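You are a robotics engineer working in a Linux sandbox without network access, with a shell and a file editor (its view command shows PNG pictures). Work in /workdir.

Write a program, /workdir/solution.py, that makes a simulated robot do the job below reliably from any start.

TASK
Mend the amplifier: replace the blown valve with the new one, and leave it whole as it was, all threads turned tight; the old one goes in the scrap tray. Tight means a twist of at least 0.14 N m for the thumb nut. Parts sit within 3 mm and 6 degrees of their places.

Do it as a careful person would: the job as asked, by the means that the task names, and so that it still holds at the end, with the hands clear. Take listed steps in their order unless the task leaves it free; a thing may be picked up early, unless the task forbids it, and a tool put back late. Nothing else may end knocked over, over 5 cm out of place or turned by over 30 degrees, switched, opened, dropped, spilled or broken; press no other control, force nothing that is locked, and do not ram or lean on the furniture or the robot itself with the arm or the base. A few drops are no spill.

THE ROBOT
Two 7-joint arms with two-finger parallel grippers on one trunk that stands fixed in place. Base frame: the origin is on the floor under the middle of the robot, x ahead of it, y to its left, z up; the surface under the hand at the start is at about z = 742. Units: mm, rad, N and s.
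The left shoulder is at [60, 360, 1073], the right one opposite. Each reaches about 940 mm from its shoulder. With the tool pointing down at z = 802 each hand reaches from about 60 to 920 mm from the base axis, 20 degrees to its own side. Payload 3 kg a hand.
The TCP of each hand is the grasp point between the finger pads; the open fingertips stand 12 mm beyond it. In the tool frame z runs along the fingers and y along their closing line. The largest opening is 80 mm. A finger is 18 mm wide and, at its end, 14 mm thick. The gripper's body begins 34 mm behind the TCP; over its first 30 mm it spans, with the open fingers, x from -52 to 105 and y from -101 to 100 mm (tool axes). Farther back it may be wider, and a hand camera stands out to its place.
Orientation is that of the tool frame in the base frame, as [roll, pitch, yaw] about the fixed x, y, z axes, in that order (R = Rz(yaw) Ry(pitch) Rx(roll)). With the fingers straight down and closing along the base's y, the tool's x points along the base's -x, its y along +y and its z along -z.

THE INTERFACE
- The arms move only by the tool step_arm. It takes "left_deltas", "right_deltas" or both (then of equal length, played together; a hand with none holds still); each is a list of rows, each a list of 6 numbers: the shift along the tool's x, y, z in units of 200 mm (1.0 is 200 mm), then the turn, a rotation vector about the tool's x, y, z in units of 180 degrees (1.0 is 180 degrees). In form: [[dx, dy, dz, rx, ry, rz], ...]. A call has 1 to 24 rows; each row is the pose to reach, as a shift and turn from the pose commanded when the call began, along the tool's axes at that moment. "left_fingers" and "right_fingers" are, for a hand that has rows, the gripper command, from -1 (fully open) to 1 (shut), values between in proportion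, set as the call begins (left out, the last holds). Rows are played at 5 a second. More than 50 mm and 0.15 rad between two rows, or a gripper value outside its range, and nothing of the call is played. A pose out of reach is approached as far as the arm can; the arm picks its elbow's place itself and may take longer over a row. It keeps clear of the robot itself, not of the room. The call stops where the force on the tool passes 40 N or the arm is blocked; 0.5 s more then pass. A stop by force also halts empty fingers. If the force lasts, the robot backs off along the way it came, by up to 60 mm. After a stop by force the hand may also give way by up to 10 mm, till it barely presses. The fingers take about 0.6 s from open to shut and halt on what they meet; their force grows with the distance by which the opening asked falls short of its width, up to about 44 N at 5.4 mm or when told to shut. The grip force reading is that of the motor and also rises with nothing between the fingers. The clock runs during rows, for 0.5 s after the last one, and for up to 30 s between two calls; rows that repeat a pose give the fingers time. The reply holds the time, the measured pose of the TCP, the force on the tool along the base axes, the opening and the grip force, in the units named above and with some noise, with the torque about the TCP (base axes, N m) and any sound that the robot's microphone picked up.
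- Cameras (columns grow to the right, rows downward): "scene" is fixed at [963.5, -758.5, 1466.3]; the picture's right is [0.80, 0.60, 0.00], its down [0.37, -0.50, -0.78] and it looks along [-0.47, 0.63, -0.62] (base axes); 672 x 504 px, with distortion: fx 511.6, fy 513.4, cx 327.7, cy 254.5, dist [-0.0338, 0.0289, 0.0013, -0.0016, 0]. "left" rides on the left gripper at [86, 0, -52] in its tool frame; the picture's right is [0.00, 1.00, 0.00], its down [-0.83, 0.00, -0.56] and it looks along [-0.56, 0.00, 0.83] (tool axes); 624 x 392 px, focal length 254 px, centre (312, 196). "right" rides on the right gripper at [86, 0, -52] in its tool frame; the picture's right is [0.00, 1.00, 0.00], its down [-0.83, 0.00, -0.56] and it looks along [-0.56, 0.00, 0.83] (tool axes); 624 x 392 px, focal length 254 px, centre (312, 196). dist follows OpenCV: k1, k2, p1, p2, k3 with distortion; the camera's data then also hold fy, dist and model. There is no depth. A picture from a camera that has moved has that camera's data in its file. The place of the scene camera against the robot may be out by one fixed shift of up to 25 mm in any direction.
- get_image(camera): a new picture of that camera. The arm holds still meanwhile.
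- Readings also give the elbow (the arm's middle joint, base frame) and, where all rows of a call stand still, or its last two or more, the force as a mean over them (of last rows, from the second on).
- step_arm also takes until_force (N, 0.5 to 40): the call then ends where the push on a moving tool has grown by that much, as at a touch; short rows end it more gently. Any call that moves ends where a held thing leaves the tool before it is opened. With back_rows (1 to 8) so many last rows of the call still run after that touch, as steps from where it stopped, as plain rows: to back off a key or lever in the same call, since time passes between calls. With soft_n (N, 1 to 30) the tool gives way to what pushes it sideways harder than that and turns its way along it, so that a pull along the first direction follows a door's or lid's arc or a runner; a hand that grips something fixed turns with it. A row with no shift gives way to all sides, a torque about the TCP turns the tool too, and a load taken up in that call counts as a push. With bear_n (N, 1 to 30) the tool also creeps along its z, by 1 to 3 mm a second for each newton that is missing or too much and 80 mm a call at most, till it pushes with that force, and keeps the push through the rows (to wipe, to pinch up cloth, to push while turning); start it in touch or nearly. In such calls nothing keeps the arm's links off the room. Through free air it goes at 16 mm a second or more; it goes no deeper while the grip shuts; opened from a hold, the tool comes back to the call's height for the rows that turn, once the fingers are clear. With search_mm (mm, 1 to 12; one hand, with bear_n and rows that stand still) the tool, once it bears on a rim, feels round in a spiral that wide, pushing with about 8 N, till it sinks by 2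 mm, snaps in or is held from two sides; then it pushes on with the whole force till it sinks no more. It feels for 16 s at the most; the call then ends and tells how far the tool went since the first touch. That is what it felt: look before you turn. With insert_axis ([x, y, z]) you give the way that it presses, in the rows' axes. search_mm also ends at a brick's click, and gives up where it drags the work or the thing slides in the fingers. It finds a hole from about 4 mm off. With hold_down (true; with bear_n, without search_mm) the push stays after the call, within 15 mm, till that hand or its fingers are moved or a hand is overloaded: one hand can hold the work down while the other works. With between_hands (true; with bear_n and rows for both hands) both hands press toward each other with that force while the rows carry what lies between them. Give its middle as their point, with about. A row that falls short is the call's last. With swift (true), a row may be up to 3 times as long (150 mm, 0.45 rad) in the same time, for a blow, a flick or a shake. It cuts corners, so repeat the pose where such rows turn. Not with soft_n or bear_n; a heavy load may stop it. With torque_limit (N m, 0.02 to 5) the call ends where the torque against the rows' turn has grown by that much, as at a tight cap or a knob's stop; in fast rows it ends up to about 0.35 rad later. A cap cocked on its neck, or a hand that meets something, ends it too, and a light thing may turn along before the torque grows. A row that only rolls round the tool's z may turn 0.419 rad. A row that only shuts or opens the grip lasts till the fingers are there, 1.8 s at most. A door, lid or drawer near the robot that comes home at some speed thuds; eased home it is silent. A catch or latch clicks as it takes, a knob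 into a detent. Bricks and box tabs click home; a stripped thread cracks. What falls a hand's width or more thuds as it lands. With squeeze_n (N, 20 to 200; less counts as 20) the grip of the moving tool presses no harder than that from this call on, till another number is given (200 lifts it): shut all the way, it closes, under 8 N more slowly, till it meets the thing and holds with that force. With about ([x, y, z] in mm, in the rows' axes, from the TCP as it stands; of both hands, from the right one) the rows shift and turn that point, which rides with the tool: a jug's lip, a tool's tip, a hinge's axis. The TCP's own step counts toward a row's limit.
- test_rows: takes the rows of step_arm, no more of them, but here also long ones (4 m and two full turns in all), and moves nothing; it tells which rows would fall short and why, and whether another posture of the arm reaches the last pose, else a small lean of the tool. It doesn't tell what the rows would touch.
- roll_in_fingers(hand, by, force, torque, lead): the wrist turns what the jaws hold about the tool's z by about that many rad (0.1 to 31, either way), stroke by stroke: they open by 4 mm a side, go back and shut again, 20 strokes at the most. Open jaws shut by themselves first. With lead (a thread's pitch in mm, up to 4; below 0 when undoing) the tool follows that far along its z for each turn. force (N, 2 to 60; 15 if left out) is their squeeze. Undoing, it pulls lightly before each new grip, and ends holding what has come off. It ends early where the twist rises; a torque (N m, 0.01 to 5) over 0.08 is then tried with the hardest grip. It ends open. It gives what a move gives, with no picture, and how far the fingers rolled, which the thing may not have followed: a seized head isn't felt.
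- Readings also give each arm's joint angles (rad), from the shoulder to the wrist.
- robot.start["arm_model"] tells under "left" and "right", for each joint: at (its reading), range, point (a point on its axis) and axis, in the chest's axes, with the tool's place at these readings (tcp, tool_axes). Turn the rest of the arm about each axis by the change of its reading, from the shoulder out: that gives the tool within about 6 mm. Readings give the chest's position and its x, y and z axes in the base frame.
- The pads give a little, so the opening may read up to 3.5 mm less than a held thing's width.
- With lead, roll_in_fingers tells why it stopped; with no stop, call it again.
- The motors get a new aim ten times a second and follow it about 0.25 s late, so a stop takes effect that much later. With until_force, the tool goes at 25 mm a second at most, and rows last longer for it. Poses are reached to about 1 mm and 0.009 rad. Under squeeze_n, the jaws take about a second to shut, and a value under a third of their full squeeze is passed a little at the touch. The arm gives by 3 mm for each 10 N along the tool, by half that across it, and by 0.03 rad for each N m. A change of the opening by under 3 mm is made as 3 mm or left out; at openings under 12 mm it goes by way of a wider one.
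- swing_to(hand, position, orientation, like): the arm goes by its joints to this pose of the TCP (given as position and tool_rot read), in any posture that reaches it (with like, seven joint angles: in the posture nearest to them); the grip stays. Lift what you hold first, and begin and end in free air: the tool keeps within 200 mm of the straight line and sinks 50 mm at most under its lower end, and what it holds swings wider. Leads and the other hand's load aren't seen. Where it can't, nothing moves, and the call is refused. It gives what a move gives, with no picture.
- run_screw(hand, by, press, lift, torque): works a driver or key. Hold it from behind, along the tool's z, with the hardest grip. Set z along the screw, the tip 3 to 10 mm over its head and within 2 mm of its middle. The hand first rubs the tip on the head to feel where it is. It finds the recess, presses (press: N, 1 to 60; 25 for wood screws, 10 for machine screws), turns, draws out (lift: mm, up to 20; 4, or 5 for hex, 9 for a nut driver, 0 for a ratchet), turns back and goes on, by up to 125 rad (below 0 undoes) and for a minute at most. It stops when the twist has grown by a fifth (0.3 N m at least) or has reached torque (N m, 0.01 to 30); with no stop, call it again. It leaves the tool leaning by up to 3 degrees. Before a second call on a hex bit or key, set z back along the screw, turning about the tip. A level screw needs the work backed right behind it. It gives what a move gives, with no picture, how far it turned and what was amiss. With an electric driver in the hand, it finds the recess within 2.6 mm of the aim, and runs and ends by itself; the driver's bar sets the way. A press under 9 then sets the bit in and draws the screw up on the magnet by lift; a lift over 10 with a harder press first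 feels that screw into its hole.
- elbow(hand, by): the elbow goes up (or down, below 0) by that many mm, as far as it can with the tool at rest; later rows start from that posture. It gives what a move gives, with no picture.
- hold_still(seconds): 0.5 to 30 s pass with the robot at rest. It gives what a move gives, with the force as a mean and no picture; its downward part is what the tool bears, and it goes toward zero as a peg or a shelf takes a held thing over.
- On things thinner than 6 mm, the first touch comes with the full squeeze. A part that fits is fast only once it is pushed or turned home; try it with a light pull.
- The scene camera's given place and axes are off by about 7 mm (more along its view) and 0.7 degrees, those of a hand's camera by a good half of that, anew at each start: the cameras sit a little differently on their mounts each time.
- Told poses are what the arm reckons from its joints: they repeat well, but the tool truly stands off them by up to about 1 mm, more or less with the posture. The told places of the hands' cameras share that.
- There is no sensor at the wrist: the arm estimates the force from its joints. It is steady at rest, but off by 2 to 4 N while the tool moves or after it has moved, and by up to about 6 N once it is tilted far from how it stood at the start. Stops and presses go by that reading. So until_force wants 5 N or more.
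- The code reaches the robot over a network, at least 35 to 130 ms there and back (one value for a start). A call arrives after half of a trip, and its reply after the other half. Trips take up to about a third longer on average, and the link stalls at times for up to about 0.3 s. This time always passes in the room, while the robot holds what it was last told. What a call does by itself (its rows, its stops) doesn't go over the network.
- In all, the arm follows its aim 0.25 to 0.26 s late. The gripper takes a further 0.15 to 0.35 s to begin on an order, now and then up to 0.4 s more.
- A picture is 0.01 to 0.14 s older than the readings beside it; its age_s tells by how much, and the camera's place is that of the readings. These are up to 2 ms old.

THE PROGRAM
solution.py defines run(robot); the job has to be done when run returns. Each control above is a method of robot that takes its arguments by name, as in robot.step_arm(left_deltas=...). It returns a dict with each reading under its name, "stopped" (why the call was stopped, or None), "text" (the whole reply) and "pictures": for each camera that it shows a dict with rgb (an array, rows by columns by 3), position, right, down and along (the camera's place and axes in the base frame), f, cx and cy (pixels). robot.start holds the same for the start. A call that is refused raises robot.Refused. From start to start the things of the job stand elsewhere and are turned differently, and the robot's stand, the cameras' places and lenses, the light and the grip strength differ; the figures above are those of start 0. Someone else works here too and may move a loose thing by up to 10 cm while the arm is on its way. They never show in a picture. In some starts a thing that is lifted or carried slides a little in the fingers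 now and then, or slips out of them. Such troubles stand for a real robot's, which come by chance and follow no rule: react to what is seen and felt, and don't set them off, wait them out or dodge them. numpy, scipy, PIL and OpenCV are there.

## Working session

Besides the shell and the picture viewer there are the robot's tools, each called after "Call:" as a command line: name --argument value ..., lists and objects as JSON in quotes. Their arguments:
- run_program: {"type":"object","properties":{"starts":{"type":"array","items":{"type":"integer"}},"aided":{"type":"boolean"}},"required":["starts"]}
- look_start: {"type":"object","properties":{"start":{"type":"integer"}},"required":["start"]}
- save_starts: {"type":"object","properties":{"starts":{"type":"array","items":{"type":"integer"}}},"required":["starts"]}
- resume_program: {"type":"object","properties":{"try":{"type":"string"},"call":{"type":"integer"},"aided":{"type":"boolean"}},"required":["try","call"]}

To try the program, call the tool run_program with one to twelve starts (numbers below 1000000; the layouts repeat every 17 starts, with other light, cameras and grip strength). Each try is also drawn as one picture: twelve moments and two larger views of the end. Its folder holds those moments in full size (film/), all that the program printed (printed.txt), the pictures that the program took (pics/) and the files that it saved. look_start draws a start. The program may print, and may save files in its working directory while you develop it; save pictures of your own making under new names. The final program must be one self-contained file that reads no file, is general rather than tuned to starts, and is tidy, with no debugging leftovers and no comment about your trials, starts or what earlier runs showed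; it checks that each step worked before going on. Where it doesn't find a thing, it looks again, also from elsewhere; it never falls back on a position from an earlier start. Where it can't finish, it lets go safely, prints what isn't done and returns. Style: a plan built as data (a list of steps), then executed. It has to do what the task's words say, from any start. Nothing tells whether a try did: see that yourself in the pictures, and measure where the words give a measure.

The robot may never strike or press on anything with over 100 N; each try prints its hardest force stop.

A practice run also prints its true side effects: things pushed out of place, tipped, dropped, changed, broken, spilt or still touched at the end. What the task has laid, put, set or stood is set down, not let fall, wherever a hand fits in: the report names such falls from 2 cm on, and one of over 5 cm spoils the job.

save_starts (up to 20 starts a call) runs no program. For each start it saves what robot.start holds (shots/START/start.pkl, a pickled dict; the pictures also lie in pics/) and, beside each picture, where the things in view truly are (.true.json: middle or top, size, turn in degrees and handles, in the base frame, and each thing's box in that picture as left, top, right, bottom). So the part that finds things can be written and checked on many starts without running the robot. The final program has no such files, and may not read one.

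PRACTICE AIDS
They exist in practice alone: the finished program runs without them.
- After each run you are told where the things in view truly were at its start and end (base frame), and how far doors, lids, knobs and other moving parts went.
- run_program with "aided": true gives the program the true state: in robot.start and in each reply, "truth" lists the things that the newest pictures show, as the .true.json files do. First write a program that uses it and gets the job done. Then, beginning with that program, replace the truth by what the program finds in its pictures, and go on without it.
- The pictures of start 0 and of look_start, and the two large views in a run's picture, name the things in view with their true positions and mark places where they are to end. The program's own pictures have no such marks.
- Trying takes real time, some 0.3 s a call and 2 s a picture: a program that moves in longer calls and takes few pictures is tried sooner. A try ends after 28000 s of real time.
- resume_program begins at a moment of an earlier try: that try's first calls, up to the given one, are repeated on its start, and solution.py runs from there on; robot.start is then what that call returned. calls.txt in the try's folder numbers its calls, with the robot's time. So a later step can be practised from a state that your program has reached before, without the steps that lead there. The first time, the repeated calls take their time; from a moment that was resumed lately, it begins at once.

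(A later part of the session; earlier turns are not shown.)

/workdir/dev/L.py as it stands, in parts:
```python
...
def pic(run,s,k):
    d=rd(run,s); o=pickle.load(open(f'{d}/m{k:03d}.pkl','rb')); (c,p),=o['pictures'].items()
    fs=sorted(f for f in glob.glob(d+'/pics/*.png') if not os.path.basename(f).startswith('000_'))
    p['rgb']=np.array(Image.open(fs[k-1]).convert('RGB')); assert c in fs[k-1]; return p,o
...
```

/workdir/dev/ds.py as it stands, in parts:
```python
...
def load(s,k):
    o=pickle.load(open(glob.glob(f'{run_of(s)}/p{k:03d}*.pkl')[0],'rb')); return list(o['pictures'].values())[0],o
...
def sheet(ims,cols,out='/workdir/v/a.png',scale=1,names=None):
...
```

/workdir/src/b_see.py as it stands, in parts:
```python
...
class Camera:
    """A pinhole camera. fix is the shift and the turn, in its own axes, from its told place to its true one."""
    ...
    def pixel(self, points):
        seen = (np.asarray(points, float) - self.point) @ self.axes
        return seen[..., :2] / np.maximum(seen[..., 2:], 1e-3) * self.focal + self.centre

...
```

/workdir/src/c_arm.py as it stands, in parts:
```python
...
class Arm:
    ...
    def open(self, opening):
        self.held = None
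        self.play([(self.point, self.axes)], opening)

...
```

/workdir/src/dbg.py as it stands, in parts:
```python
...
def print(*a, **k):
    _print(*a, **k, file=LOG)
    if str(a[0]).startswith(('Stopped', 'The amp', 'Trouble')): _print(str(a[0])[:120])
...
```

```bash
cd /workdir && ls runs/019_start14/ runs/019_start14/film | head -60; cat dev/ds.py; grep -n "thumb" start0/pics/*.json shots/0/pics/*.true.json 2>/dev/null | head; python - <<'E'
import json,glob
f=glob.glob('/workdir/shots/0/**/*scene*.true.json',recursive=True); print(f)
d=json.load(open(f[0])); 
for t in (d if isinstance(d,list) else d.get('things',d)): print(t)
E
```

```text
runs/019_start14/:
calls.txt
film
film.png
log.txt
m001.pkl
m002.pkl
m003.pkl
m004.pkl
m005.pkl
m006.pkl
m007.pkl
m008.pkl
m009.pkl
m010.pkl
m011.pkl
m012.pkl
m013.pkl
m014.pkl
m015.pkl
m016.pkl
m017.pkl
m018.pkl
m019.pkl
m020.pkl
m021.pkl
m022.pkl
m023.pkl
m024.pkl
m025.pkl
m026.pkl
m027.pkl
m028.pkl
m029.pkl
m030.pkl
m031.pkl
m032.pkl
m033.pkl
pics
printed.txt
solution.py
start.pkl

runs/019_start14/film:
00_0s.png
01_16s.png
02_33s.png
03_56s.png
04_75s.png
05_93s.png
06_114s.png
07_137s.png
08_165s.png
09_202s.png
10_229s.png
11_254s.png
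import glob,pickle,numpy as np
from PIL import Image, ImageDraw
def run_of(s): return glob.glob(f'/workdir/runs/01[34]_start{s}')[0]
def load(s,k):
    o=pickle.load(open(glob.glob(f'{run_of(s)}/p{k:03d}*.pkl')[0],'rb')); return list(o['pictures'].values())[0],o
def start(s): return pickle.load(open(f'{run_of(s)}/start.pkl','rb'))
def T(o,n): return [t for t in o['truth'] if t['name']==n and 'centre' in t]
def sheet(ims,cols,out='/workdir/v/a.png',scale=1,names=None):
    ims=[Image.fromarray(np.ascontiguousarray(i).astype(np.uint8)).convert('RGB') for i in ims]
    ims=[i.resize((int(i.width*scale),int(i.height*scale)),Image.BICUBIC) for i in ims]
    w=max(i.width for i in ims);h=max(i.height for i in ims)
    W=Image.new('RGB',(w*cols,h*((len(ims)+cols-1)//cols)))
    for k,i in enumerate(ims):
        ImageDraw.Draw(i).text((2,2),str(names[k] if names else k),fill=(255,255,0)); W.paste(i,(w*(k%cols),h*(k//cols)))
    W.save(out)
shots/0/pics/000_left.true.json:1:{"time_s": 0.0, "things": [{"name": "valve amplifier", "centre": [765.0, 165.0, 817.0], "size": [280.0, 154.0, 154.0], "yaw": -59.0, "tilt": 0, "foot_top_z": [740.0, 893.0], "box": [208, 129, 380, 265]}, {"name": "valve cage", "centre": [798.0, 124.0, 856.0], "size": [146.0, 48.0, 96.0], "yaw": -59.0, "tilt": 0, "foot_top_z": [808.0, 904.0], "box": [223, 215, 303, 276]}, {"name": "new valve", "centre": [465.0, -335.0, 765.0], "size": [32.0, 32.0, 89.0], "yaw": -154.0, "tilt": 92, "foot_top_z": [744.0, 786.0]}, {"name": "thumb nut", "centre": [766.0, 177.0, 893.0], "size": [22.0, 21.0, 13.0], "yaw": -59.0, "tilt": 0, "foot_top_z": [887.0, 900.0], "box": [286, 240, 302, 255]}, {"name": "thumb nut", "centre": [830.0, 71.0, 893.0], "size": [22.0, 21.0, 13.0], "yaw": -59.0, "tilt": 0, "foot_top_z": [887.0, 900.0],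 "box": [222, 269, 237, 282]}, {"name": "blown valve", "centre": [798.0, 124.0, 842.0], "size": [32.0, 32.0, 89.0], "yaw": -59.0, "tilt": 0, "foot_top_z": [797.0, 886.0], "box": [255, 220, 277, 246]}, {"name": "scrap tray", "top": [523.0, -465.0, 754.0], "size": [114.0, 79.0], "yaw": 107.0}, {"name": "finger guard", "centre": [566.0, 229.0, 755.0], "size": [125.0, 46.0, 3.0], "yaw": -90.0, "tilt": 0, "foot_top_z": [754.0, 757.0], "box": [287, 64, 371, 99]}, {"name": "plywood job board", "centre": [469.0, -378.0, 754.0], "size": [460.0, 210.0, 24.0], "yaw": -94.0, "tilt": 0, "foot_top_z": [742.0, 766.0], "box": [0, 0, 83, 98]}, {"name": "guard rest", "centre": [567.0, 230.0, 747.0], "size": [90.0, 50.0, 14.0], "yaw": -90.0, "tilt": 0, "foot_top_z": [740.0, 754.0], "box": [300, 62, 361, 99]}, {"name": "polish bottle", "centre": [370.0, -80.0, 792.0], "size": [36.0, 36.0, 104.0], "yaw": -90.0, "tilt": 0, "foot_top_z": [740.0, 844.0]}, {"name": "tailpiece", "centre": [457.0, 155.0, 747.0], "size": [18.0, 101.0, 15.0], "yaw": -90.0, "tilt": 0, "foot_top_z": [740.0, 755.0], "box": [268, 0, 284, 35]}, {"name": "scrap tray", "centre": [523.0, -465.0, 762.0], "size": [120.0, 85.0, 24.0], "yaw": 107.0, "tilt": 0, "foot_top_z": [750.0, 774.0]}, {"name": "pickup ring", "centre": [447.0, 221.0, 744.0], "size": [46.0, 89.0, 8.0], "yaw": -90.0, "tilt": 0, "foot_top_z": [740.0, 748.0], "box": [309, 0, 344, 21]}, {"name": "pickup ring", "centre": [447.0, 297.0, 744.0], "size": [46.0, 89.0, 8.0], "yaw": -90.0, "tilt": 0, "foot_top_z": [740.0, 748.0], "box": [365, 0, 403, 21]}, {"name": "leaflet", "centre": [799.0, -380.0, 873.0], "size": [420.0, 193.0, 265.0], "yaw": -90.0, "tilt": 0, "foot_top_z": [740.0, 1005.0], "box": [0, 162, 146, 357]}]}
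shots/0/pics/000_right.true.json:1:{"time_s": 0.0, "things": [{"name": "valve amplifier", "centre": [765.0, 165.0, 817.0], "size": [280.0, 154.0, 154.0], "yaw": -59.0, "tilt": 0, "foot_top_z": [740.0, 893.0], "box": [443, 170, 624, 302]}, {"name": "valve cage", "centre": [798.0, 124.0, 856.0], "size": [146.0, 48.0, 96.0], "yaw": -59.0, "tilt": 0, "foot_top_z": [808.0, 904.0], "box": [494, 249, 595, 312]}, {"name": "new valve", "centre": [465.0, -335.0, 765.0], "size": [32.0, 32.0, 89.0], "yaw": -154.0, "tilt": 92, "foot_top_z": [744.0, 786.0], "box": [226, 29, 285, 83]}, {"name": "thumb nut", "centre": [766.0, 177.0, 893.0], "size": [22.0, 21.0, 13.0], "yaw": -59.0, "tilt": 0, "foot_top_z": [887.0, 900.0], "box": [580, 280, 602, 294]}, {"name": "thumb nut", "centre": [830.0, 71.0, 893.0], "size": [22.0, 21.0, 13.0], "yaw": -59.0, "tilt": 0, "foot_top_z": [887.0, 900.0], "box": [497, 304, 514, 316]}, {"name": "blown valve", "centre": [798.0, 124.0, 842.0], "size": [32.0, 32.0, 89.0], "yaw": -59.0, "tilt": 0, "foot_top_z": [797.0, 886.0], "box": [504, 256, 542, 290]}, {"name": "scrap tray", "top": [523.0, -465.0, 754.0], "size": [114.0, 79.0], "yaw": 107.0}, {"name": "finger guard", "centre": [566.0, 229.0, 755.0], "size": [125.0, 46.0, 3.0], "yaw": -90.0, "tilt": 0, "foot_top_z": [754.0, 757.0], "box": [578, 116, 624, 146]}, {"name": "plywood job board", "centre": [469.0, -378.0, 754.0], "size": [460.0, 210.0, 24.0], "yaw": -94.0, "tilt": 0, "foot_top_z": [742.0, 766.0], "box": [31, 0, 408, 144]}, {"name": "guard rest", "centre": [567.0, 230.0, 747.0], "size": [90.0, 50.0, 14.0], "yaw": -90.0, "tilt": 0, "foot_top_z": [740.0, 754.0], "box": [579, 113, 624, 144]}, {"name": "polish bottle", "centre": [370.0, -80.0, 792.0], "size": [36.0, 36.0, 104.0], "yaw": -90.0, "tilt":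 0, "foot_top_z": [740.0, 844.0]}, {"name": "tailpiece", "centre": [457.0, 155.0, 747.0], "size": [18.0, 101.0, 15.0], "yaw": -90.0, "tilt": 0, "foot_top_z": [740.0, 755.0], "box": [588, 23, 624, 91]}, {"name": "scrap tray", "centre": [523.0, -465.0, 762.0], "size": [120.0, 85.0, 24.0], "yaw": 107.0, "tilt": 0, "foot_top_z": [750.0, 774.0], "box": [112, 58, 220, 142]}, {"name": "pickup ring", "centre": [447.0, 221.0, 744.0], "size": [46.0, 89.0, 8.0], "yaw": -90.0, "tilt": 0, "foot_top_z": [740.0, 748.0]}, {"name": "pickup ring", "centre": [447.0, 297.0, 744.0], "size": [46.0, 89.0, 8.0], "yaw": -90.0, "tilt": 0, "foot_top_z": [740.0, 748.0]}, {"name": "leaflet", "centre": [799.0, -380.0, 873.0], "size": [420.0, 193.0, 265.0], "yaw": -90.0, "tilt": 0, "foot_top_z": [740.0, 1005.0], "box": [90, 197, 375, 392]}]}
shots/0/pics/000_scene.true.json:1:{"time_s": 0.0, "things": [{"name": "valve amplifier", "centre": [765.0, 165.0, 817.0], "size": [280.0, 154.0, 154.0], "yaw": -59.0, "tilt": 0, "foot_top_z": [740.0, 893.0], "box": [462, 195, 556, 317]}, {"name": "valve cage", "centre": [798.0, 124.0, 856.0], "size": [146.0, 48.0, 96.0], "yaw": -59.0, "tilt": 0, "foot_top_z": [808.0, 904.0], "box": [501, 210, 537, 270]}, {"name": "new valve", "centre": [465.0, -335.0, 765.0], "size": [32.0, 32.0, 89.0], "yaw": -154.0, "tilt": 92, "foot_top_z": [744.0, 786.0], "box": [226, 318, 250, 359]}, {"name": "thumb nut", "centre": [766.0, 177.0, 893.0], "size": [22.0, 21.0, 13.0], "yaw": -59.0, "tilt": 0, "foot_top_z": [887.0, 900.0], "box": [511, 205, 523, 215]}, {"name": "thumb nut", "centre": [830.0, 71.0, 893.0], "size": [22.0, 21.0, 13.0], "yaw": -59.0, "tilt": 0, "foot_top_z": [887.0, 900.0], "box": [523, 241, 537, 253]}, {"name": "blown valve", "centre": [798.0, 124.0, 842.0], "size":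 [32.0, 32.0, 89.0], "yaw": -59.0, "tilt": 0, "foot_top_z": [797.0, 886.0], "box": [506, 238, 523, 265]}, {"name": "scrap tray", "top": [523.0, -465.0, 754.0], "size": [114.0, 79.0], "yaw": 107.0}, {"name": "finger guard", "centre": [566.0, 229.0, 755.0], "size": [125.0, 46.0, 3.0], "yaw": -90.0, "tilt": 0, "foot_top_z": [754.0, 757.0], "box": [413, 209, 450, 235]}, {"name": "plywood job board", "centre": [469.0, -378.0, 754.0], "size": [460.0, 210.0, 24.0], "yaw": -94.0, "tilt": 0, "foot_top_z": [742.0, 766.0], "box": [73, 272, 350, 495]}, {"name": "guard rest", "centre": [567.0, 230.0, 747.0], "size": [90.0, 50.0, 14.0], "yaw": -90.0, "tilt": 0, "foot_top_z": [740.0, 754.0], "box": [424, 212, 449, 238]}, {"name": "polish bottle", "centre": [370.0, -80.0, 792.0], "size": [36.0, 36.0, 104.0], "yaw": -90.0, "tilt": 0, "foot_top_z": [740.0, 844.0], "box": [279, 218, 297, 263]}, {"name": "tailpiece", "centre": [457.0, 155.0, 747.0], "size": [18.0, 101.0, 15.0], "yaw": -90.0, "tilt": 0, "foot_top_z": [740.0, 755.0], "box": [360, 213, 396, 232]}, {"name": "scrap tray", "centre": [523.0, -465.0, 762.0], "size": [120.0, 85.0, 24.0], "yaw": 107.0, "tilt": 0, "foot_top_z": [750.0, 774.0], "box": [165, 366, 247, 446]}, {"name": "pickup ring", "centre": [447.0, 221.0, 744.0], "size": [46.0, 89.0, 8.0], "yaw": -90.0, "tilt": 0, "foot_top_z": [740.0, 748.0], "box": [369, 199, 408, 220]}, {"name": "pickup ring", "centre": [447.0, 297.0, 744.0], "size": [46.0, 89.0, 8.0], "yaw": -90.0, "tilt": 0, "foot_top_z": [740.0, 748.0], "box": [384, 187, 422, 207]}, {"name": "leaflet", "centre": [799.0, -380.0, 873.0], "size": [420.0, 193.0, 265.0], "yaw": -90.0, "tilt": 0, "foot_top_z": [740.0, 1005.0], "box": [258, 275, 508, 518]}]}
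['/workdir/shots/0/pics/000_scene.true.json']
{'name': 'valve amplifier', 'centre': [765.0, 165.0, 817.0], 'size': [280.0, 154.0, 154.0], 'yaw': -59.0, 'tilt': 0, 'foot_top_z': [740.0, 893.0], 'box': [462, 195, 556, 317]}
{'name': 'valve cage', 'centre': [798.0, 124.0, 856.0], 'size': [146.0, 48.0, 96.0], 'yaw': -59.0, 'tilt': 0, 'foot_top_z': [808.0, 904.0], 'box': [501, 210, 537, 270]}
{'name': 'new valve', 'centre': [465.0, -335.0, 765.0], 'size': [32.0, 32.0, 89.0], 'yaw': -154.0, 'tilt': 92, 'foot_top_z': [744.0, 786.0], 'box': [226, 318, 250, 359]}
{'name': 'thumb nut', 'centre': [766.0, 177.0, 893.0], 'size': [22.0, 21.0, 13.0], 'yaw': -59.0, 'tilt': 0, 'foot_top_z': [887.0, 900.0], 'box': [511, 205, 523, 215]}
{'name': 'thumb nut', 'centre': [830.0, 71.0, 893.0], 'size': [22.0, 21.0, 13.0], 'yaw': -59.0, 'tilt': 0, 'foot_top_z': [887.0, 900.0], 'box': [523, 241, 537, 253]}
{'name': 'blown valve', 'centre': [798.0, 124.0, 842.0], 'size': [32.0, 32.0, 89.0], 'yaw': -59.0, 'tilt': 0, 'foot_top_z': [797.0, 886.0], 'box': [506, 238, 523, 265]}
{'name': 'scrap tray', 'top': [523.0, -465.0, 754.0], 'size': [114.0, 79.0], 'yaw': 107.0}
{'name': 'finger guard', 'centre': [566.0, 229.0, 755.0], 'size': [125.0, 46.0, 3.0], 'yaw': -90.0, 'tilt': 0, 'foot_top_z': [754.0, 757.0], 'box': [413, 209, 450, 235]}
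{'name': 'plywood job board', 'centre': [469.0, -378.0, 754.0], 'size': [460.0, 210.0, 24.0], 'yaw': -94.0, 'tilt': 0, 'foot_top_z': [742.0, 766.0], 'box': [73, 272, 350, 495]}
{'name': 'guard rest', 'centre': [567.0, 230.0, 747.0], 'size': [90.0, 50.0, 14.0], 'yaw': -90.0, 'tilt': 0, 'foot_top_z': [740.0, 754.0], 'box': [424, 212, 449, 238]}
{'name': 'polish bottle', 'centre': [370.0, -80.0, 792.0], 'size': [36.0, 36.0, 104.0], 'yaw': -90.0, 'tilt': 0, 'foot_top_z': [740.0, 844.0], 'box': [279, 218, 297, 263]}
{'name': 'tailpiece', 'centre': [457.0, 155.0, 747.0], 'size': [18.0, 101.0, 15.0], 'yaw': -90.0, 'tilt': 0, 'foot_top_z': [740.0, 755.0], 'box': [360, 213, 396, 232]}
{'name': 'scrap tray', 'centre': [523.0, -465.0, 762.0], 'size': [120.0, 85.0, 24.0], 'yaw': 107.0, 'tilt': 0, 'foot_top_z': [750.0, 774.0], 'box': [165, 366, 247, 446]}
{'name': 'pickup ring', 'centre': [447.0, 221.0, 744.0], 'size': [46.0, 89.0, 8.0], 'yaw': -90.0, 'tilt': 0, 'foot_top_z': [740.0, 748.0], 'box': [369, 199, 408, 220]}
{'name': 'pickup ring', 'centre': [447.0, 297.0, 744.0], 'size': [46.0, 89.0, 8.0], 'yaw': -90.0, 'tilt': 0, 'foot_top_z': [740.0, 748.0], 'box': [384, 187, 422, 207]}
{'name': 'leaflet', 'centre': [799.0, -380.0, 873.0], 'size': [420.0, 193.0, 265.0], 'yaw': -90.0, 'tilt': 0, 'foot_top_z': [740.0, 1005.0], 'box': [258, 275, 508, 518]}
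```

```bash
cd /workdir/dev && python L.py 2 1.1 19:14:11 19:14:17 19:15:11 19:15:17
```

```text
(no output)
```

View /workdir/v/a.png

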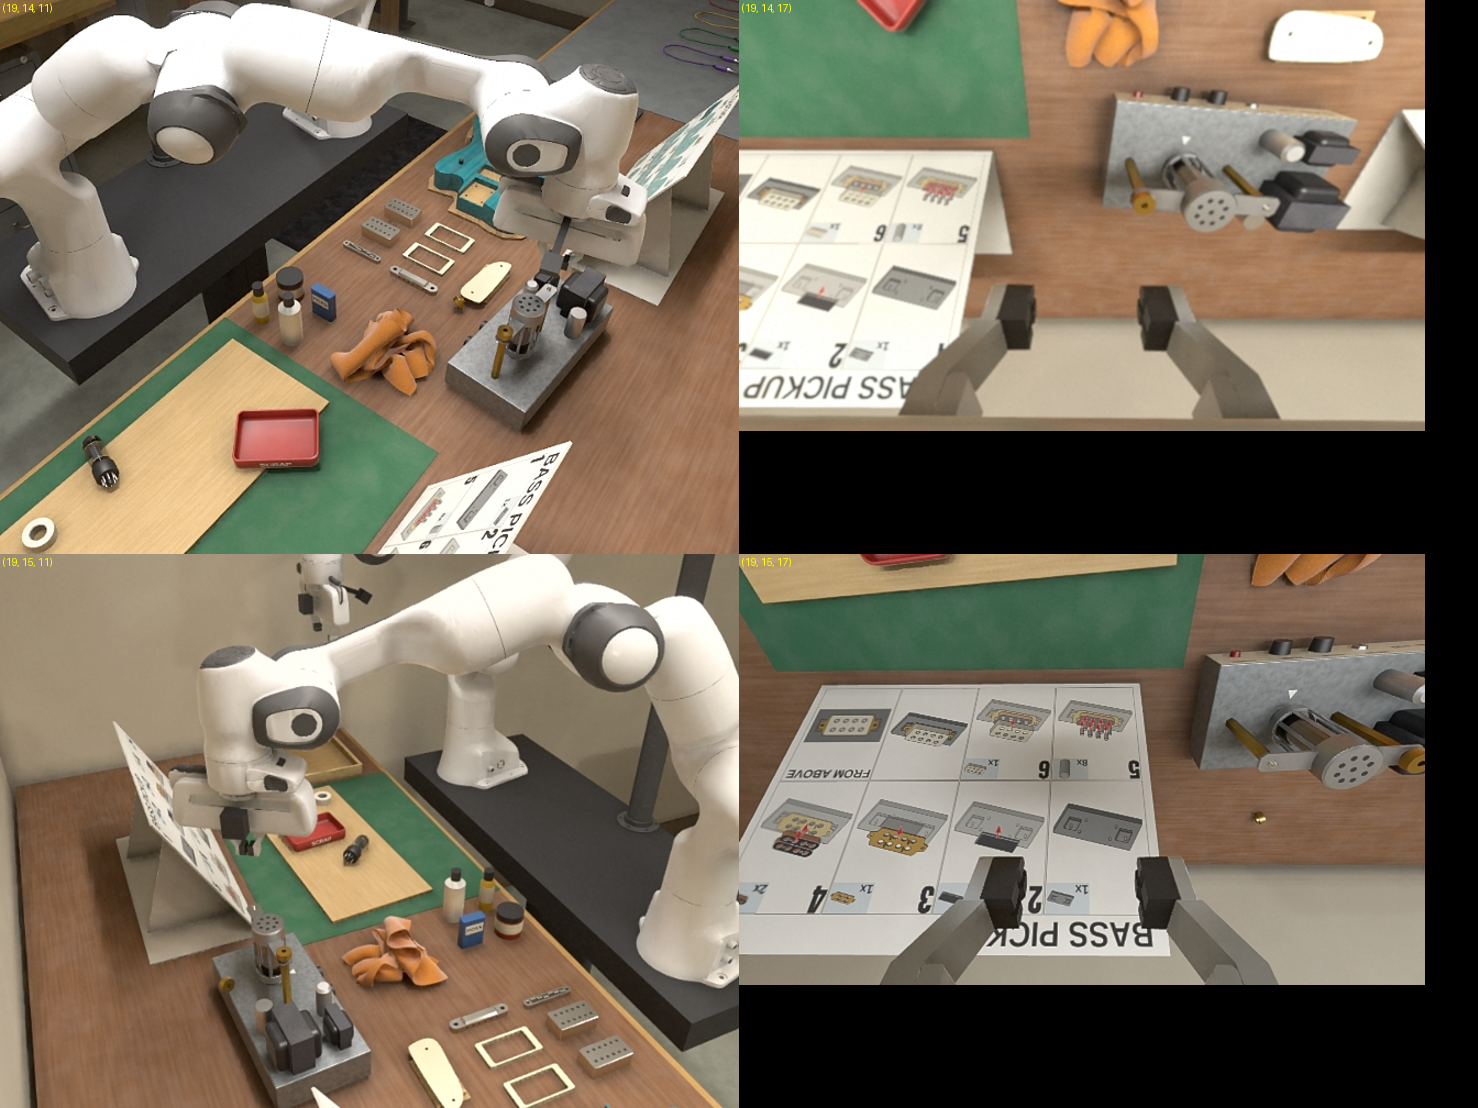

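```bash
cd /workdir/dev && cat > t2.py <<'E'
from L import *
ims=[];names=[]
def crop(run,s,k,pt,r=22):
    p,o=pic(run,s,k)
    if 'dist' in p: 
        cam=Camera(p,np.zeros(6))
    else: cam=Camera(p,np.zeros(6))
    u,v=cam.pixel(np.array(pt,float)); u=int(u);v=int(v)
    if not(r<u<p['rgb'].shape[1]-r and r<v<p['rgb'].shape[0]-r): return
    ims.append(255*(p['rgb'][v-r:v+r,u-r:u+r]/255.)**.75); names.append((run,s,k))
for k in range(12,34):
    try: crop(19,14,k,(431,28,750))
    except Exception as e: pass
for k in range(14,30):
    try: crop(19,15,k,(941,267,750))
    except Exception as e: pass
crop(19,15,11,(824,199,756)); crop(19,14,11,(491,44,754))
for k in (27,28,29): crop(19,0,k,(640,45,746),40)
print(names)
ims=[np.array(Image.fromarray(i.astype(np.uint8)).resize((264,264),Image.BICUBIC)) for i in ims]
sheet(ims[:24],6,names=names)
E
python t2.py
```

```text
[(19, 14, 12), (19, 14, 13), (19, 14, 19), (19, 14, 20), (19, 14, 25), (19, 14, 26), (19, 14, 31), (19, 14, 32), (19, 15, 14), (19, 15, 15), (19, 15, 16), (19, 15, 17), (19, 15, 18), (19, 15, 19), (19, 15, 20), (19, 15, 21), (19, 15, 22), (19, 15, 23), (19, 15, 24), (19, 15, 25), (19, 15, 26), (19, 15, 27), (19, 15, 28), (19, 15, 29), (19, 15, 11), (19, 14, 11), (19, 0, 27), (19, 0, 28), (19, 0, 29)]
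```

View /workdir/v/a.png

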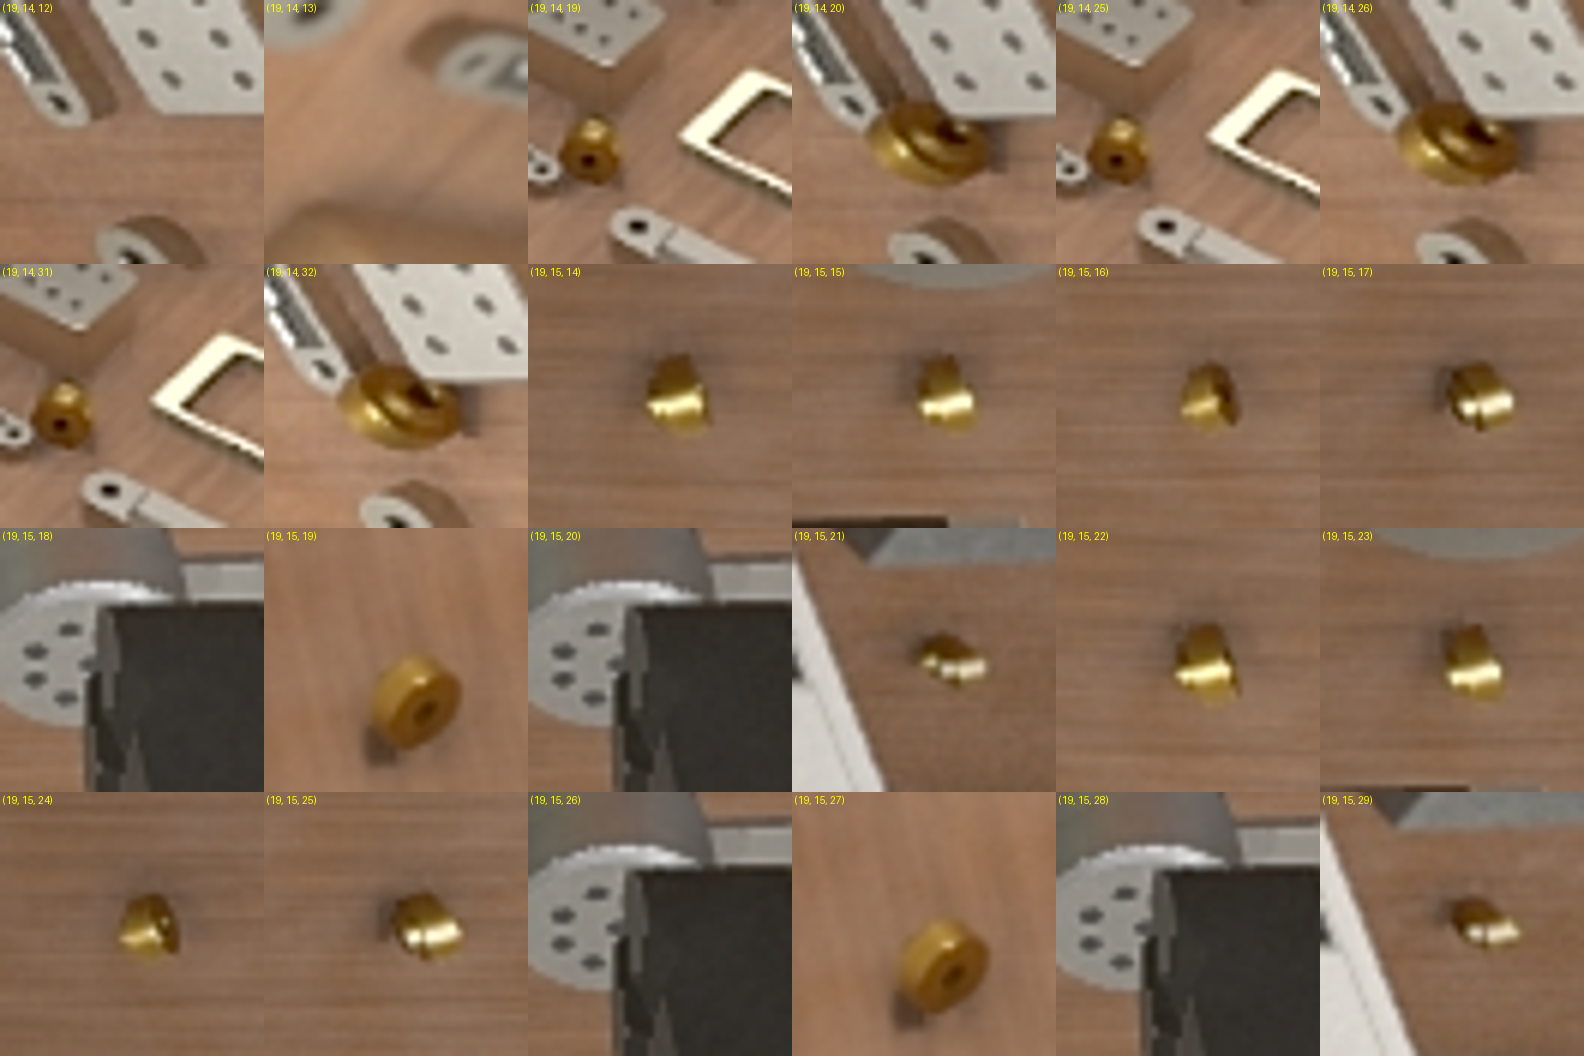

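```bash
cd /workdir && for s in 5 10; do echo "=========== $s"; sed -n '/^8 fit the new/,$p' runs/019_start$s/log.txt | cut -c1-260 | head -34; done; echo ======= 9; sed -n '/^6 put the cage/,/^7 lay/p;/^9 put the cage back/,/^10 start/p' runs/019_start9/log.txt | sed -e 's/ nuts \[.*//' | cut -c1-230 | head -60
```

```text
=========== 5
8 fit the new valve (call 293, pic 16, t 467.9)
    [299 p17] fit_valve: (<[ 622.9 -412.4  763. ] 274.0>, 0.88) truth [([627.0, -413.0, 758.0], -179.0, 92)] old [([382.0, -391.0, 769.0], -45.0, 92)]
    [299 p17] fit_valve: (<[ 623.1 -412.1  763. ] 276.0>, 0.88) truth [([627.0, -413.0, 758.0], -179.0, 92)] old [([382.0, -391.0, 769.0], -45.0, 92)]
    [303 p18] fit_valve: (<[ 627.6 -412.3  757.7] 274.0>, 0.93) truth [([627.0, -413.0, 758.0], -179.0, 92)] old [([382.0, -391.0, 769.0], -45.0, 92)]
    [303 p18] hinders: False
   !! Trouble the valve lies too close to a leaflet | pick_pose:1279 < <lambda>:1297 < pick_valve:1297 < fetch_valve:1324 < fit_valve:1387 < wrapped:1532
      l [ 499.2  247.3 1030.6] d[-0.8 -0.2  0.6] F[-4.7, -1.8, 2.1] w49.5/0.1 [0.279, 0.138, -0.525, 2.428, 1.405, 1.761, -1.0]
      r [ 624.7 -427.6  867. ] d[ 0.1 -0.6 -0.2] F[1.6, 0.0, 0.3] w46.1/0.0 [0.086, 0.333, -0.154, 2.32, 0.618, 0.227, 0.834]
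      truth {'thumb nut': [([541.0, 108.0, 746.0], -140.0, 0), ([612.0, 82.0, 746.0], -170.0, 0)], 'valve cage': [([666.0, 253.0, 788.0], -10.0, 0)], 'new valve': [([627.0, -413.0, 758.0], -179.0, 92)], 'blown valve': [([382.0, -391.0, 769.0], -45.0, 92)], 'sc
Trouble while I tried to fit the new valve: the valve lies too close to a leaflet.
8 fit the new valve (call 309, pic 21, t 485.9)
    [315 p22] fit_valve: (<[ 622.8 -412.9  763. ] 274.0>, 0.87) truth [([627.0, -413.0, 758.0], -179.0, 92)] old [([382.0, -391.0, 769.0], -45.0, 92)]
    [315 p22] fit_valve: (<[ 622.8 -413.   763. ] 274.0>, 0.87) truth [([627.0, -413.0, 758.0], -179.0, 92)] old [([382.0, -391.0, 769.0], -45.0, 92)]
    [319 p23] fit_valve: (<[ 627.7 -412.6  757.7] 274.0>, 0.93) truth [([627.0, -413.0, 758.0], -179.0, 92)] old [([382.0, -391.0, 769.0], -45.0, 92)]
    [319 p23] hinders: False
   !! Trouble the valve lies too close to a leaflet | pick_pose:1279 < <lambda>:1297 < pick_valve:1297 < fetch_valve:1324 < fit_valve:1387 < wrapped:1532
      l [ 499.9  247.1 1030.2] d[-0.1 -0.4  0.2] F[-4.3, -3.2, 1.2] w63.5/0.0 [0.278, 0.143, -0.524, 2.423, 1.405, 1.765, -1.0]
      r [ 623.4 -428.1  867. ] d[-0.5 -0.3 -0.2] F[0.6, -0.4, 1.1] w46.1/0.1 [0.127, 0.335, -0.192, 2.323, 0.637, 0.216, 0.855]
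      truth {'thumb nut': [([541.0, 108.0, 746.0], -140.0, 0), ([612.0, 82.0, 746.0], -170.0, 0)], 'valve cage': [([666.0, 253.0, 788.0], -10.0, 0)], 'new valve': [([627.0, -413.0, 758.0], -179.0, 92)], 'blown valve': [([382.0, -391.0, 769.0], -45.0, 92)], 'sc
Trouble while I tried to fit the new valve: the valve lies too close to a leaflet.
8 fit the new valve (call 325, pic 26, t 504.2)
    [331 p27] fit_valve: (<[ 623.4 -412.3  763. ] 274.0>, 0.88) truth [([627.0, -413.0, 758.0], -179.0, 92)] old [([382.0, -391.0, 769.0], -45.0, 92)]
    [331 p27] fit_valve: (<[ 623.3 -412.3  763. ] 274.0>, 0.88) truth [([627.0, -413.0, 758.0], -179.0, 92)] old [([382.0, -391.0, 769.0], -45.0, 92)]
    [335 p28] fit_valve: (<[ 627.6 -412.6  757.7] 274.0>, 0.93) truth [([627.0, -413.0, 758.0], -179.0, 92)] old [([382.0, -391.0, 769.0], -45.0, 92)]
    [335 p28] hinders: False
   !! Trouble the valve lies too close to a leaflet | pick_pose:1279 < <lambda>:1297 < pick_valve:1297 < fetch_valve:1324 < fit_valve:1387 < wrapped:1532
      l [ 499.7  247.4 1029.9] d[-0.3 -0.1 -0.1] F[-4.0, -2.0, 2.3] w77.6/0.1 [0.278, 0.143, -0.524, 2.424, 1.405, 1.765, -1.0]
      r [ 624.6 -427.5  867.3] d[ 0.2 -0.2  0.1] F[1.8, 0.1, 0.5] w46.1/0.0 [0.11, 0.335, -0.176, 2.323, 0.595, 0.218, 0.892]
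      truth {'thumb nut': [([541.0, 108.0, 746.0], -140.0, 0), ([612.0, 82.0, 746.0], -170.0, 0)], 'valve cage': [([666.0, 253.0, 788.0], -10.0, 0)], 'new valve': [([627.0, -413.0, 758.0], -179.0, 92)], 'blown valve': [([382.0, -391.0, 769.0], -45.0, 92)], 'sc
Trouble while I tried to fit the new valve: the valve lies too close to a leaflet.
8 fit the new valve (call 341, pic 31, t 522.0)
    [347 p32] fit_valve: (<[ 623.  -412.5  763. ] 274.0>, 0.88) truth [([627.0, -413.0, 758.0], -179.0, 92)] old [([382.0, -391.0, 769.0], -45.0, 92)]
    [347 p32] fit_valve: (<[ 623.  -412.5  763. ] 274.0>, 0.88) truth [([627.0, -413.0, 758.0], -179.0, 92)] old [([382.0, -391.0, 769.0], -45.0, 92)]
    [351 p33] fit_valve: (<[ 627.6 -412.4  757.7] 274.0>, 0.93) truth [([627.0, -413.0, 758.0], -179.0, 92)] old [([382.0, -391.0, 769.0], -45.0, 92)]
=========== 10
8 fit the new valve (call 280, pic 15, t 454.2)
    [286 p16] fit_valve: (<[ 395.9 -292.2  763. ] 334.0>, 0.88) truth [([398.0, -292.0, 765.0], 57.0, 92)] old [([365.0, -142.0, 769.0], -37.0, 92)]
    [286 p16] fit_valve: (<[ 395.9 -292.2  763. ] 334.0>, 0.88) truth [([398.0, -292.0, 765.0], 57.0, 92)] old [([365.0, -142.0, 769.0], -37.0, 92)]
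    [286 p16] fit_valve: (<[ 377.5 -303.7  763. ] 262.0>, 0.49) truth [([398.0, -292.0, 765.0], 57.0, 92)] old [([365.0, -142.0, 769.0], -37.0, 92)]
    [290 p17] fit_valve: (<[ 397.3 -292.5  765.7] 334.0>, 0.90) truth [([398.0, -292.0, 765.0], 57.0, 92)] old [([365.0, -142.0, 769.0], -37.0, 92)]
    [290 p17] hinders: True
    [290 p17] hinders: True
    [298 p17] feel: touched r [ 378.9 -284.1  778. ] d[-0.5 -0.2  0. ] F[-1.5, -1.3, 1.7] w45.8/0.8
    [306 p17] feel: touched r [ 413.7 -300.7  777.8] d[-0.3 -0.1  0. ] F[-1.3, 0.2, 3.0] w45.7/0.4
   !! Trouble the fingers have no room beside the new valve | pick_valve:1307 < fetch_valve:1324 < fit_valve:1387 < wrapped:1532
      l [ 499.6  247.3 1030.1] d[-0.4 -0.2  0.1] F[1.4, -1.0, -1.3] w49.5/0.1 [0.131, 0.129, -0.374, 2.429, 1.396, 1.74, -0.998]
      r [ 413.4 -300.7  806.9] d[-0.7  0.  -0.2] F[-2.1, 0.4, -2.4] w45.7/0.1 [0.559, 0.131, -0.335, 2.819, 0.264, 0.232, 0.424]
      truth {'thumb nut': [([639.0, 46.0, 748.0], -105.0, 0), ([629.0, 118.0, 746.0], -100.0, 0)], 'valve cage': [([530.0, 317.0, 788.0], 24.0, 0)], 'new valve': [([398.0, -292.0, 766.0], 57.0, 92)], 'blown valve': [([365.0, -142.0, 770.0], -37.0, 92)], 'scrap
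Trouble while I tried to fit the new valve: the fingers have no room beside the new valve.
8 fit the new valve (call 313, pic 20, t 492.7)
    [319 p21] fit_valve: (<[ 396.2 -292.4  763. ] 334.0>, 0.88) truth [([398.0, -292.0, 766.0], 57.0, 92)] old [([365.0, -142.0, 770.0], -37.0, 92)]
    [319 p21] fit_valve: (<[ 396.2 -292.4  763. ] 334.0>, 0.88) truth [([398.0, -292.0, 766.0], 57.0, 92)] old [([365.0, -142.0, 770.0], -37.0, 92)]
    [323 p22] fit_valve: (<[ 397.5 -292.4  765.7] 334.0>, 0.90) truth [([398.0, -292.0, 766.0], 57.0, 92)] old [([365.0, -142.0, 770.0], -37.0, 92)]
    [323 p22] hinders: True
    [323 p22] hinders: True
    [330 p22] feel: touched r [ 380.2 -283.3  778.3] d[-0.2 -0.2  0. ] F[-1.4, -1.9, 3.0] w45.7/0.3
    [339 p22] feel: touched r [ 414.  -300.5  778.1] d[-0.5 -0.3  0. ] F[-2.1, -0.2, 2.2] w45.7/0.1
   !! Trouble the fingers have no room beside the new valve | pick_valve:1307 < fetch_valve:1324 < fit_valve:1387 < wrapped:1532
      l [ 499.9  247.5 1029.8] d[-0.1  0.  -0.2] F[0.7, -0.7, -1.1] w63.5/0.1 [0.129, 0.133, -0.372, 2.426, 1.396, 1.742, -0.998]
      r [ 413.1 -301.2  807. ] d[-1.3 -0.6 -0.1] F[0.4, -0.6, -3.0] w45.7/0.0 [0.567, 0.131, -0.342, 2.822, 0.281, 0.227, 0.408]
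      truth {'thumb nut': [([639.0, 46.0, 748.0], -105.0, 0), ([629.0, 118.0, 746.0], -100.0, 0)], 'valve cage': [([530.0, 317.0, 788.0], 24.0, 0)], 'new valve': [([398.0, -292.0, 766.0], 57.0, 92)], 'blown valve': [([365.0, -142.0, 770.0], -37.0, 92)], 'scrap
Trouble while I tried to fit the new valve: the fingers have no room beside the new valve.
8 fit the new valve (call 346, pic 25, t 529.9)
    [352 p26] fit_valve: (<[ 396.1 -292.2  763. ] 334.0>, 0.88) truth [([398.0, -292.0, 766.0], 57.0, 92)] old [([365.0, -142.0, 770.0], -37.0, 92)]
    [352 p26] fit_valve: (<[ 396.1 -292.2  763. ] 334.0>, 0.88) truth [([398.0, -292.0, 766.0], 57.0, 92)] old [([365.0, -142.0, 770.0], -37.0, 92)]
    [356 p27] fit_valve: (<[ 397.5 -292.6  765.7] 334.0>, 0.91) truth [([398.0, -292.0, 766.0], 57.0, 92)] old [([365.0, -142.0, 770.0], -37.0, 92)]
    [356 p27] hinders: True
    [356 p27] hinders: True
    [361 p27] feel: touched r [ 379.9 -284.1  778.3] d[-0.3 -0.5  0. ] F[-2.2, -2.4, 1.6] w45.7/0.3
======= 9
6 put the cage aside (call 216, pic 11, t 362.3)
    [221 p12] follow: <[ 791.3 -101.9    0. ] -79.4> truth [([776.0, -52.0, 817.0], -79.0, 0)] cage [([792.0, -102.0, 856.0], -79.0, 0)]
    [233 p12] grip: True r [ 792.1 -102.   892.7] d[ 0.1 -0.7 -0.3] F[0.7, -2.8, -0.8] w45.6/26.8
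    [235 p12] parking: <[558. -36. 740.] 33.1>
    [238 p12] feel: touched r [558.4 -36.2 824.7] d[ 0.4 -0.2  0. ] F[-0.2, -1.9, -0.6] w45.6/27.6
    [238 p12] lower: -0.3 r [558.4 -36.2 824.7] d[ 0.4 -0.2  0. ] F[-0.2, -1.9, -0.6] w45.6/27.6
7 lay the blown valve in the scrap tray (call 240, pic 12, t 402.5)
9 put the cage back (call 499, pic 24, t 786.5)
    [505 p25] fit_cage: (<[558.4 -35.7 836. ] 34.0>, 0.92) truth [([559.0, -36.0, 788.0], -147.0, 0)]
    [516 p25] grip: True r [558.3 -35.5 825.3] d[ 0.4  0.1 -0.4] F[-0.2, -0.2, 0.2] w45.6/26.6
    [521 p26] follow: <[ 791.2 -102.     0. ] -79.5> truth [([776.0, -52.0, 817.0], -79.0, 0)] cage [([791.0, -102.0, 962.0], -170.0, 0)]
    [540 p26] feel: touched r [ 791.8 -102.   893.3] d[ 0.1 -1.   0. ] F[-1.0, -0.4, 0.9] w45.6/26.8
    [540 p26] lower: 0.3 r [ 791.8 -102.   893.3] d[ 0.1 -1.   0. ] F[-1.0, -0.4, 0.9] w45.6/26.8
    [551 p27] feel: touched r [792.1 -99.  902.8] d[ 0.3 -0.4  0. ] F[-0.4, -2.0, 1.4] w45.6/27.3
    [553 p27] feel: touched r [ 791.7 -100.2  901.9] d[-0.1 -1.6  0. ] F[-0.2, -3.0, 1.0] w45.6/27.2
    [553 p27] lower: 8.9 r [ 791.7 -100.2  901.9] d[-0.1 -1.6  0. ] F[-0.2, -3.0, 1.0] w45.6/27.2
    [559 p28] feel: touched r [ 792.8 -104.9  902.8] d[ 0.4 -0.3  0. ] F[0.2, -1.8, -0.4] w45.6/26.9
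    [561 p28] feel: touched r [ 792.4 -105.2  902.7] d[-0.  -0.6  0. ] F[-0.4, -2.5, -0.2] w45.6/26.8
    [561 p28] lower: 9.7 r [ 792.4 -105.2  902.7] d[-0.  -0.6  0. ] F[-0.4, -2.5, -0.2] w45.6/26.8
    [572 p29] feel: touched r [ 791.9 -102.2  897.3] d[-0.4 -0.6  0. ] F[0.2, -1.4, -1.6] w45.6/26.5
    [574 p29] feel: touched r [ 792.4 -102.1  898. ] d[ 0.1 -0.5  0. ] F[0.0, -0.9, -1.5] w45.6/26.8
    [574 p29] lower: 5.0 r [ 792.4 -102.1  898. ] d[ 0.1 -0.5  0. ] F[0.0, -0.9, -1.5] w45.6/26.8
    [582 p30] feel: touched r [ 791.7 -101.8  902.2] d[-0.5 -0.2  0. ] F[0.0, -1.3, -0.9] w45.6/27.2
    [584 p30] feel: touched r [ 792.  -102.2  901.4] d[-0.2 -0.6  0. ] F[0.2, -1.4, 0.0] w45.6/27.2
    [584 p30] lower: 8.4 r [ 792.  -102.2  901.4] d[-0.2 -0.6  0. ] F[0.2, -1.4, 0.0] w45.6/27.2
    [594 p31] feel: touched r [ 791.1 -102.7  899.9] d[ 1.2 -0.9  0. ] F[3.1, -1.1, -0.9] w45.6/27.3
    [596 p31] feel: touched r [ 791.  -102.3  898.3] d[ 1.1 -0.5  0. ] F[1.1, -2.5, -1.0] w45.6/27.1
    [596 p31] lower: 5.3 r [ 791.  -102.3  898.3] d[ 1.1 -0.5  0. ] F[1.1, -2.5, -1.0] w45.6/27.1
    [604 p32] feel: touched r [ 794.  -101.4  902. ] d[-0.4 -0.1  0. ] F[-0.6, -1.9, 0.7] w45.6/27.2
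    [606 p32] feel: touched r [ 793.9 -101.5  901.8] d[-0.5 -0.2  0. ] F[-1.0, -2.3, -0.1] w45.6/26.6
    [606 p32] lower: 8.8 r [ 793.9 -101.5  901.8] d[-0.5 -0.2  0. ] F[-1.0, -2.3, -0.1] w45.6/26.6
    [617 p33] feel: touched r [791.  -99.5 902.5] d[-0.3 -0.4  0. ] F[-1.3, -1.7, -0.6] w45.6/26.6
    [619 p33] feel: touched r [790.8 -99.4 902.5] d[-0.5 -0.3  0. ] F[-1.3, -2.7, 1.0] w45.6/26.8
    [619 p33] lower: 9.5 r [790.8 -99.4 902.5] d[-0.5 -0.3  0. ] F[-1.3, -2.7, 1.0] w45.6/26.8
    [629 p34] feel: touched r [791.7 -99.3 902.6] d[-0.2 -0.4  0. ] F[0.0, -1.3, 0.4] w45.6/27.5
    [631 p34] feel: touched r [792.1 -99.1 902.6] d[ 0.2 -0.2  0. ] F[-1.1, -2.4, 0.1] w45.6/26.9
    [631 p34] lower: 9.6 r [792.1 -99.1 902.6] d[ 0.2 -0.2  0. ] F[-1.1, -2.4, 0.1] w45.6/26.9
    [637 p35] feel: touched r [ 792.2 -104.6  902.5] d[-0.2 -0.   0. ] F[-0.8, -2.0, -0.4] w45.6/27.4
    [639 p35] feel: touched r [ 792.6 -104.4  902.5] d[0.2 0.2 0. ] F[0.2, -1.8, -0.3] w45.6/27.3
    [639 p35] lower: 9.5 r [ 792.6 -104.4  902.5] d[0.2 0.2 0. ] F[0.2, -1.8, -0.3] w45.6/27.3
    [650 p36] feel: touched r [ 791.9 -102.8  901.7] d[-0.5  0.8  0. ] F[-2.6, -2.5, 0.4] w45.6/26.8
    [652 p36] feel: touched r [ 792.9 -103.7  902.5] d[ 0.5 -0.1  0. ] F[-0.5, -0.6, 0.6] w45.6/27.4
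    [652 p36] lower: 9.5 r [ 792.9 -103.7  902.5] d[ 0.5 -0.1  0. ] F[-0.5, -0.6, 0.6] w45.6/27.4
    [663 p37] feel: touched r [791.1 -96.8 902.6] d[-0.2 -0.3  0. ] F[0.9, -1.3, 0.5] w45.6/27.0
    [665 p37] feel: touched r [791.2 -96.9 902.6] d[-0.1 -0.4  0. ] F[0.0, -1.2, -0.2] w45.6/26.8
    [665 p37] lower: 9.6 r [791.2 -96.9 902.6] d[-0.1 -0.4  0. ] F[0.0, -1.2, -0.2] w45.6/26.8
    [676 p38] feel: touched r [ 793.6 -106.6  902.6] d[-0.1 -0.4  0. ] F[-0.6, -0.8, -0.6] w45.6/26.9
    [678 p38] feel: touched r [ 793.7 -106.5  902.6] d[-0.  -0.3  0. ] F[-0.8, -0.7, 0.3] w45.6/26.9
    [678 p38] lower: 9.6 r [ 793.7 -106.5  902.6] d[-0.  -0.3  0. ] F[-0.8, -0.7, 0.3] w45.6/26.9
   !! Trouble the cage's strap does not go over the posts | refit_cage:1176 < wrapped:1532
      l [ 381.   470.1 1100.4] d[1.  0.1 0.4] F[1.6, -1.0, -1.0] w50.2/0.1 [-0.202, -0.696, -0.115, 2.632, -0.073, 1.197, -0.262]
      r [ 793.5 -106.8  908.3] d[-0.2 -0.6 -0.3] F[-1.8, -1.7, -1.6] w45.6/26.5 [0.22, 0.942, 0.19, 1.051, -0.168, 1.161, -1.349]
      truth {'thumb nut': [([631.0, -100.0, 746.0], -154.0, 0), ([622.0, -27.0, 746.0], -142.0, 0)], 'valve cage': [([794.0, -106.0, 871.0], -80.0, 0)], 'new valve': [([792.0, -102.0, 842.0], -80.0, 1)], 'blown valve': [([440.0, -
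Trouble while I tried to put the cage back: the cage's strap does not go over the posts.
9 put the cage back (call 686, pic 42, t 1002.1)
    [690 p43] follow: <[ 791.  -101.9    0. ] -79.5> truth [([776.0, -52.0, 817.0], -79.0, 0)] cage [([792.0, -103.0, 963.0], -170.0, 0)]
    [709 p43] feel: touched r [ 791.7 -101.7  893.1] d[-0.2 -0.6  0. ] F[0.1, -1.2, 0.7] w45.6/26.8
    [709 p43] lower: 0.1 r [ 791.7 -101.7  893.1] d[-0.2 -0.6  0. ] F[0.1, -1.2, 0.7] w45.6/26.8
    [720 p44] feel: touched r [ 792.4 -100.1  901.7] d[ 0.4 -1.3  0. ] F[-0.3, -1.5, -0.3] w45.6/26.7
    [722 p44] feel: touched r [792.1 -99.2 902.4] d[ 0.1 -0.4  0. ] F[0.2, -1.0, -0.2] w45.6/26.5
```

```bash
cd /workdir/dev && python L.py 2 1.1 19:5:1 19:5:16 19:10:1 19:10:17
```

```text
(no output)
```

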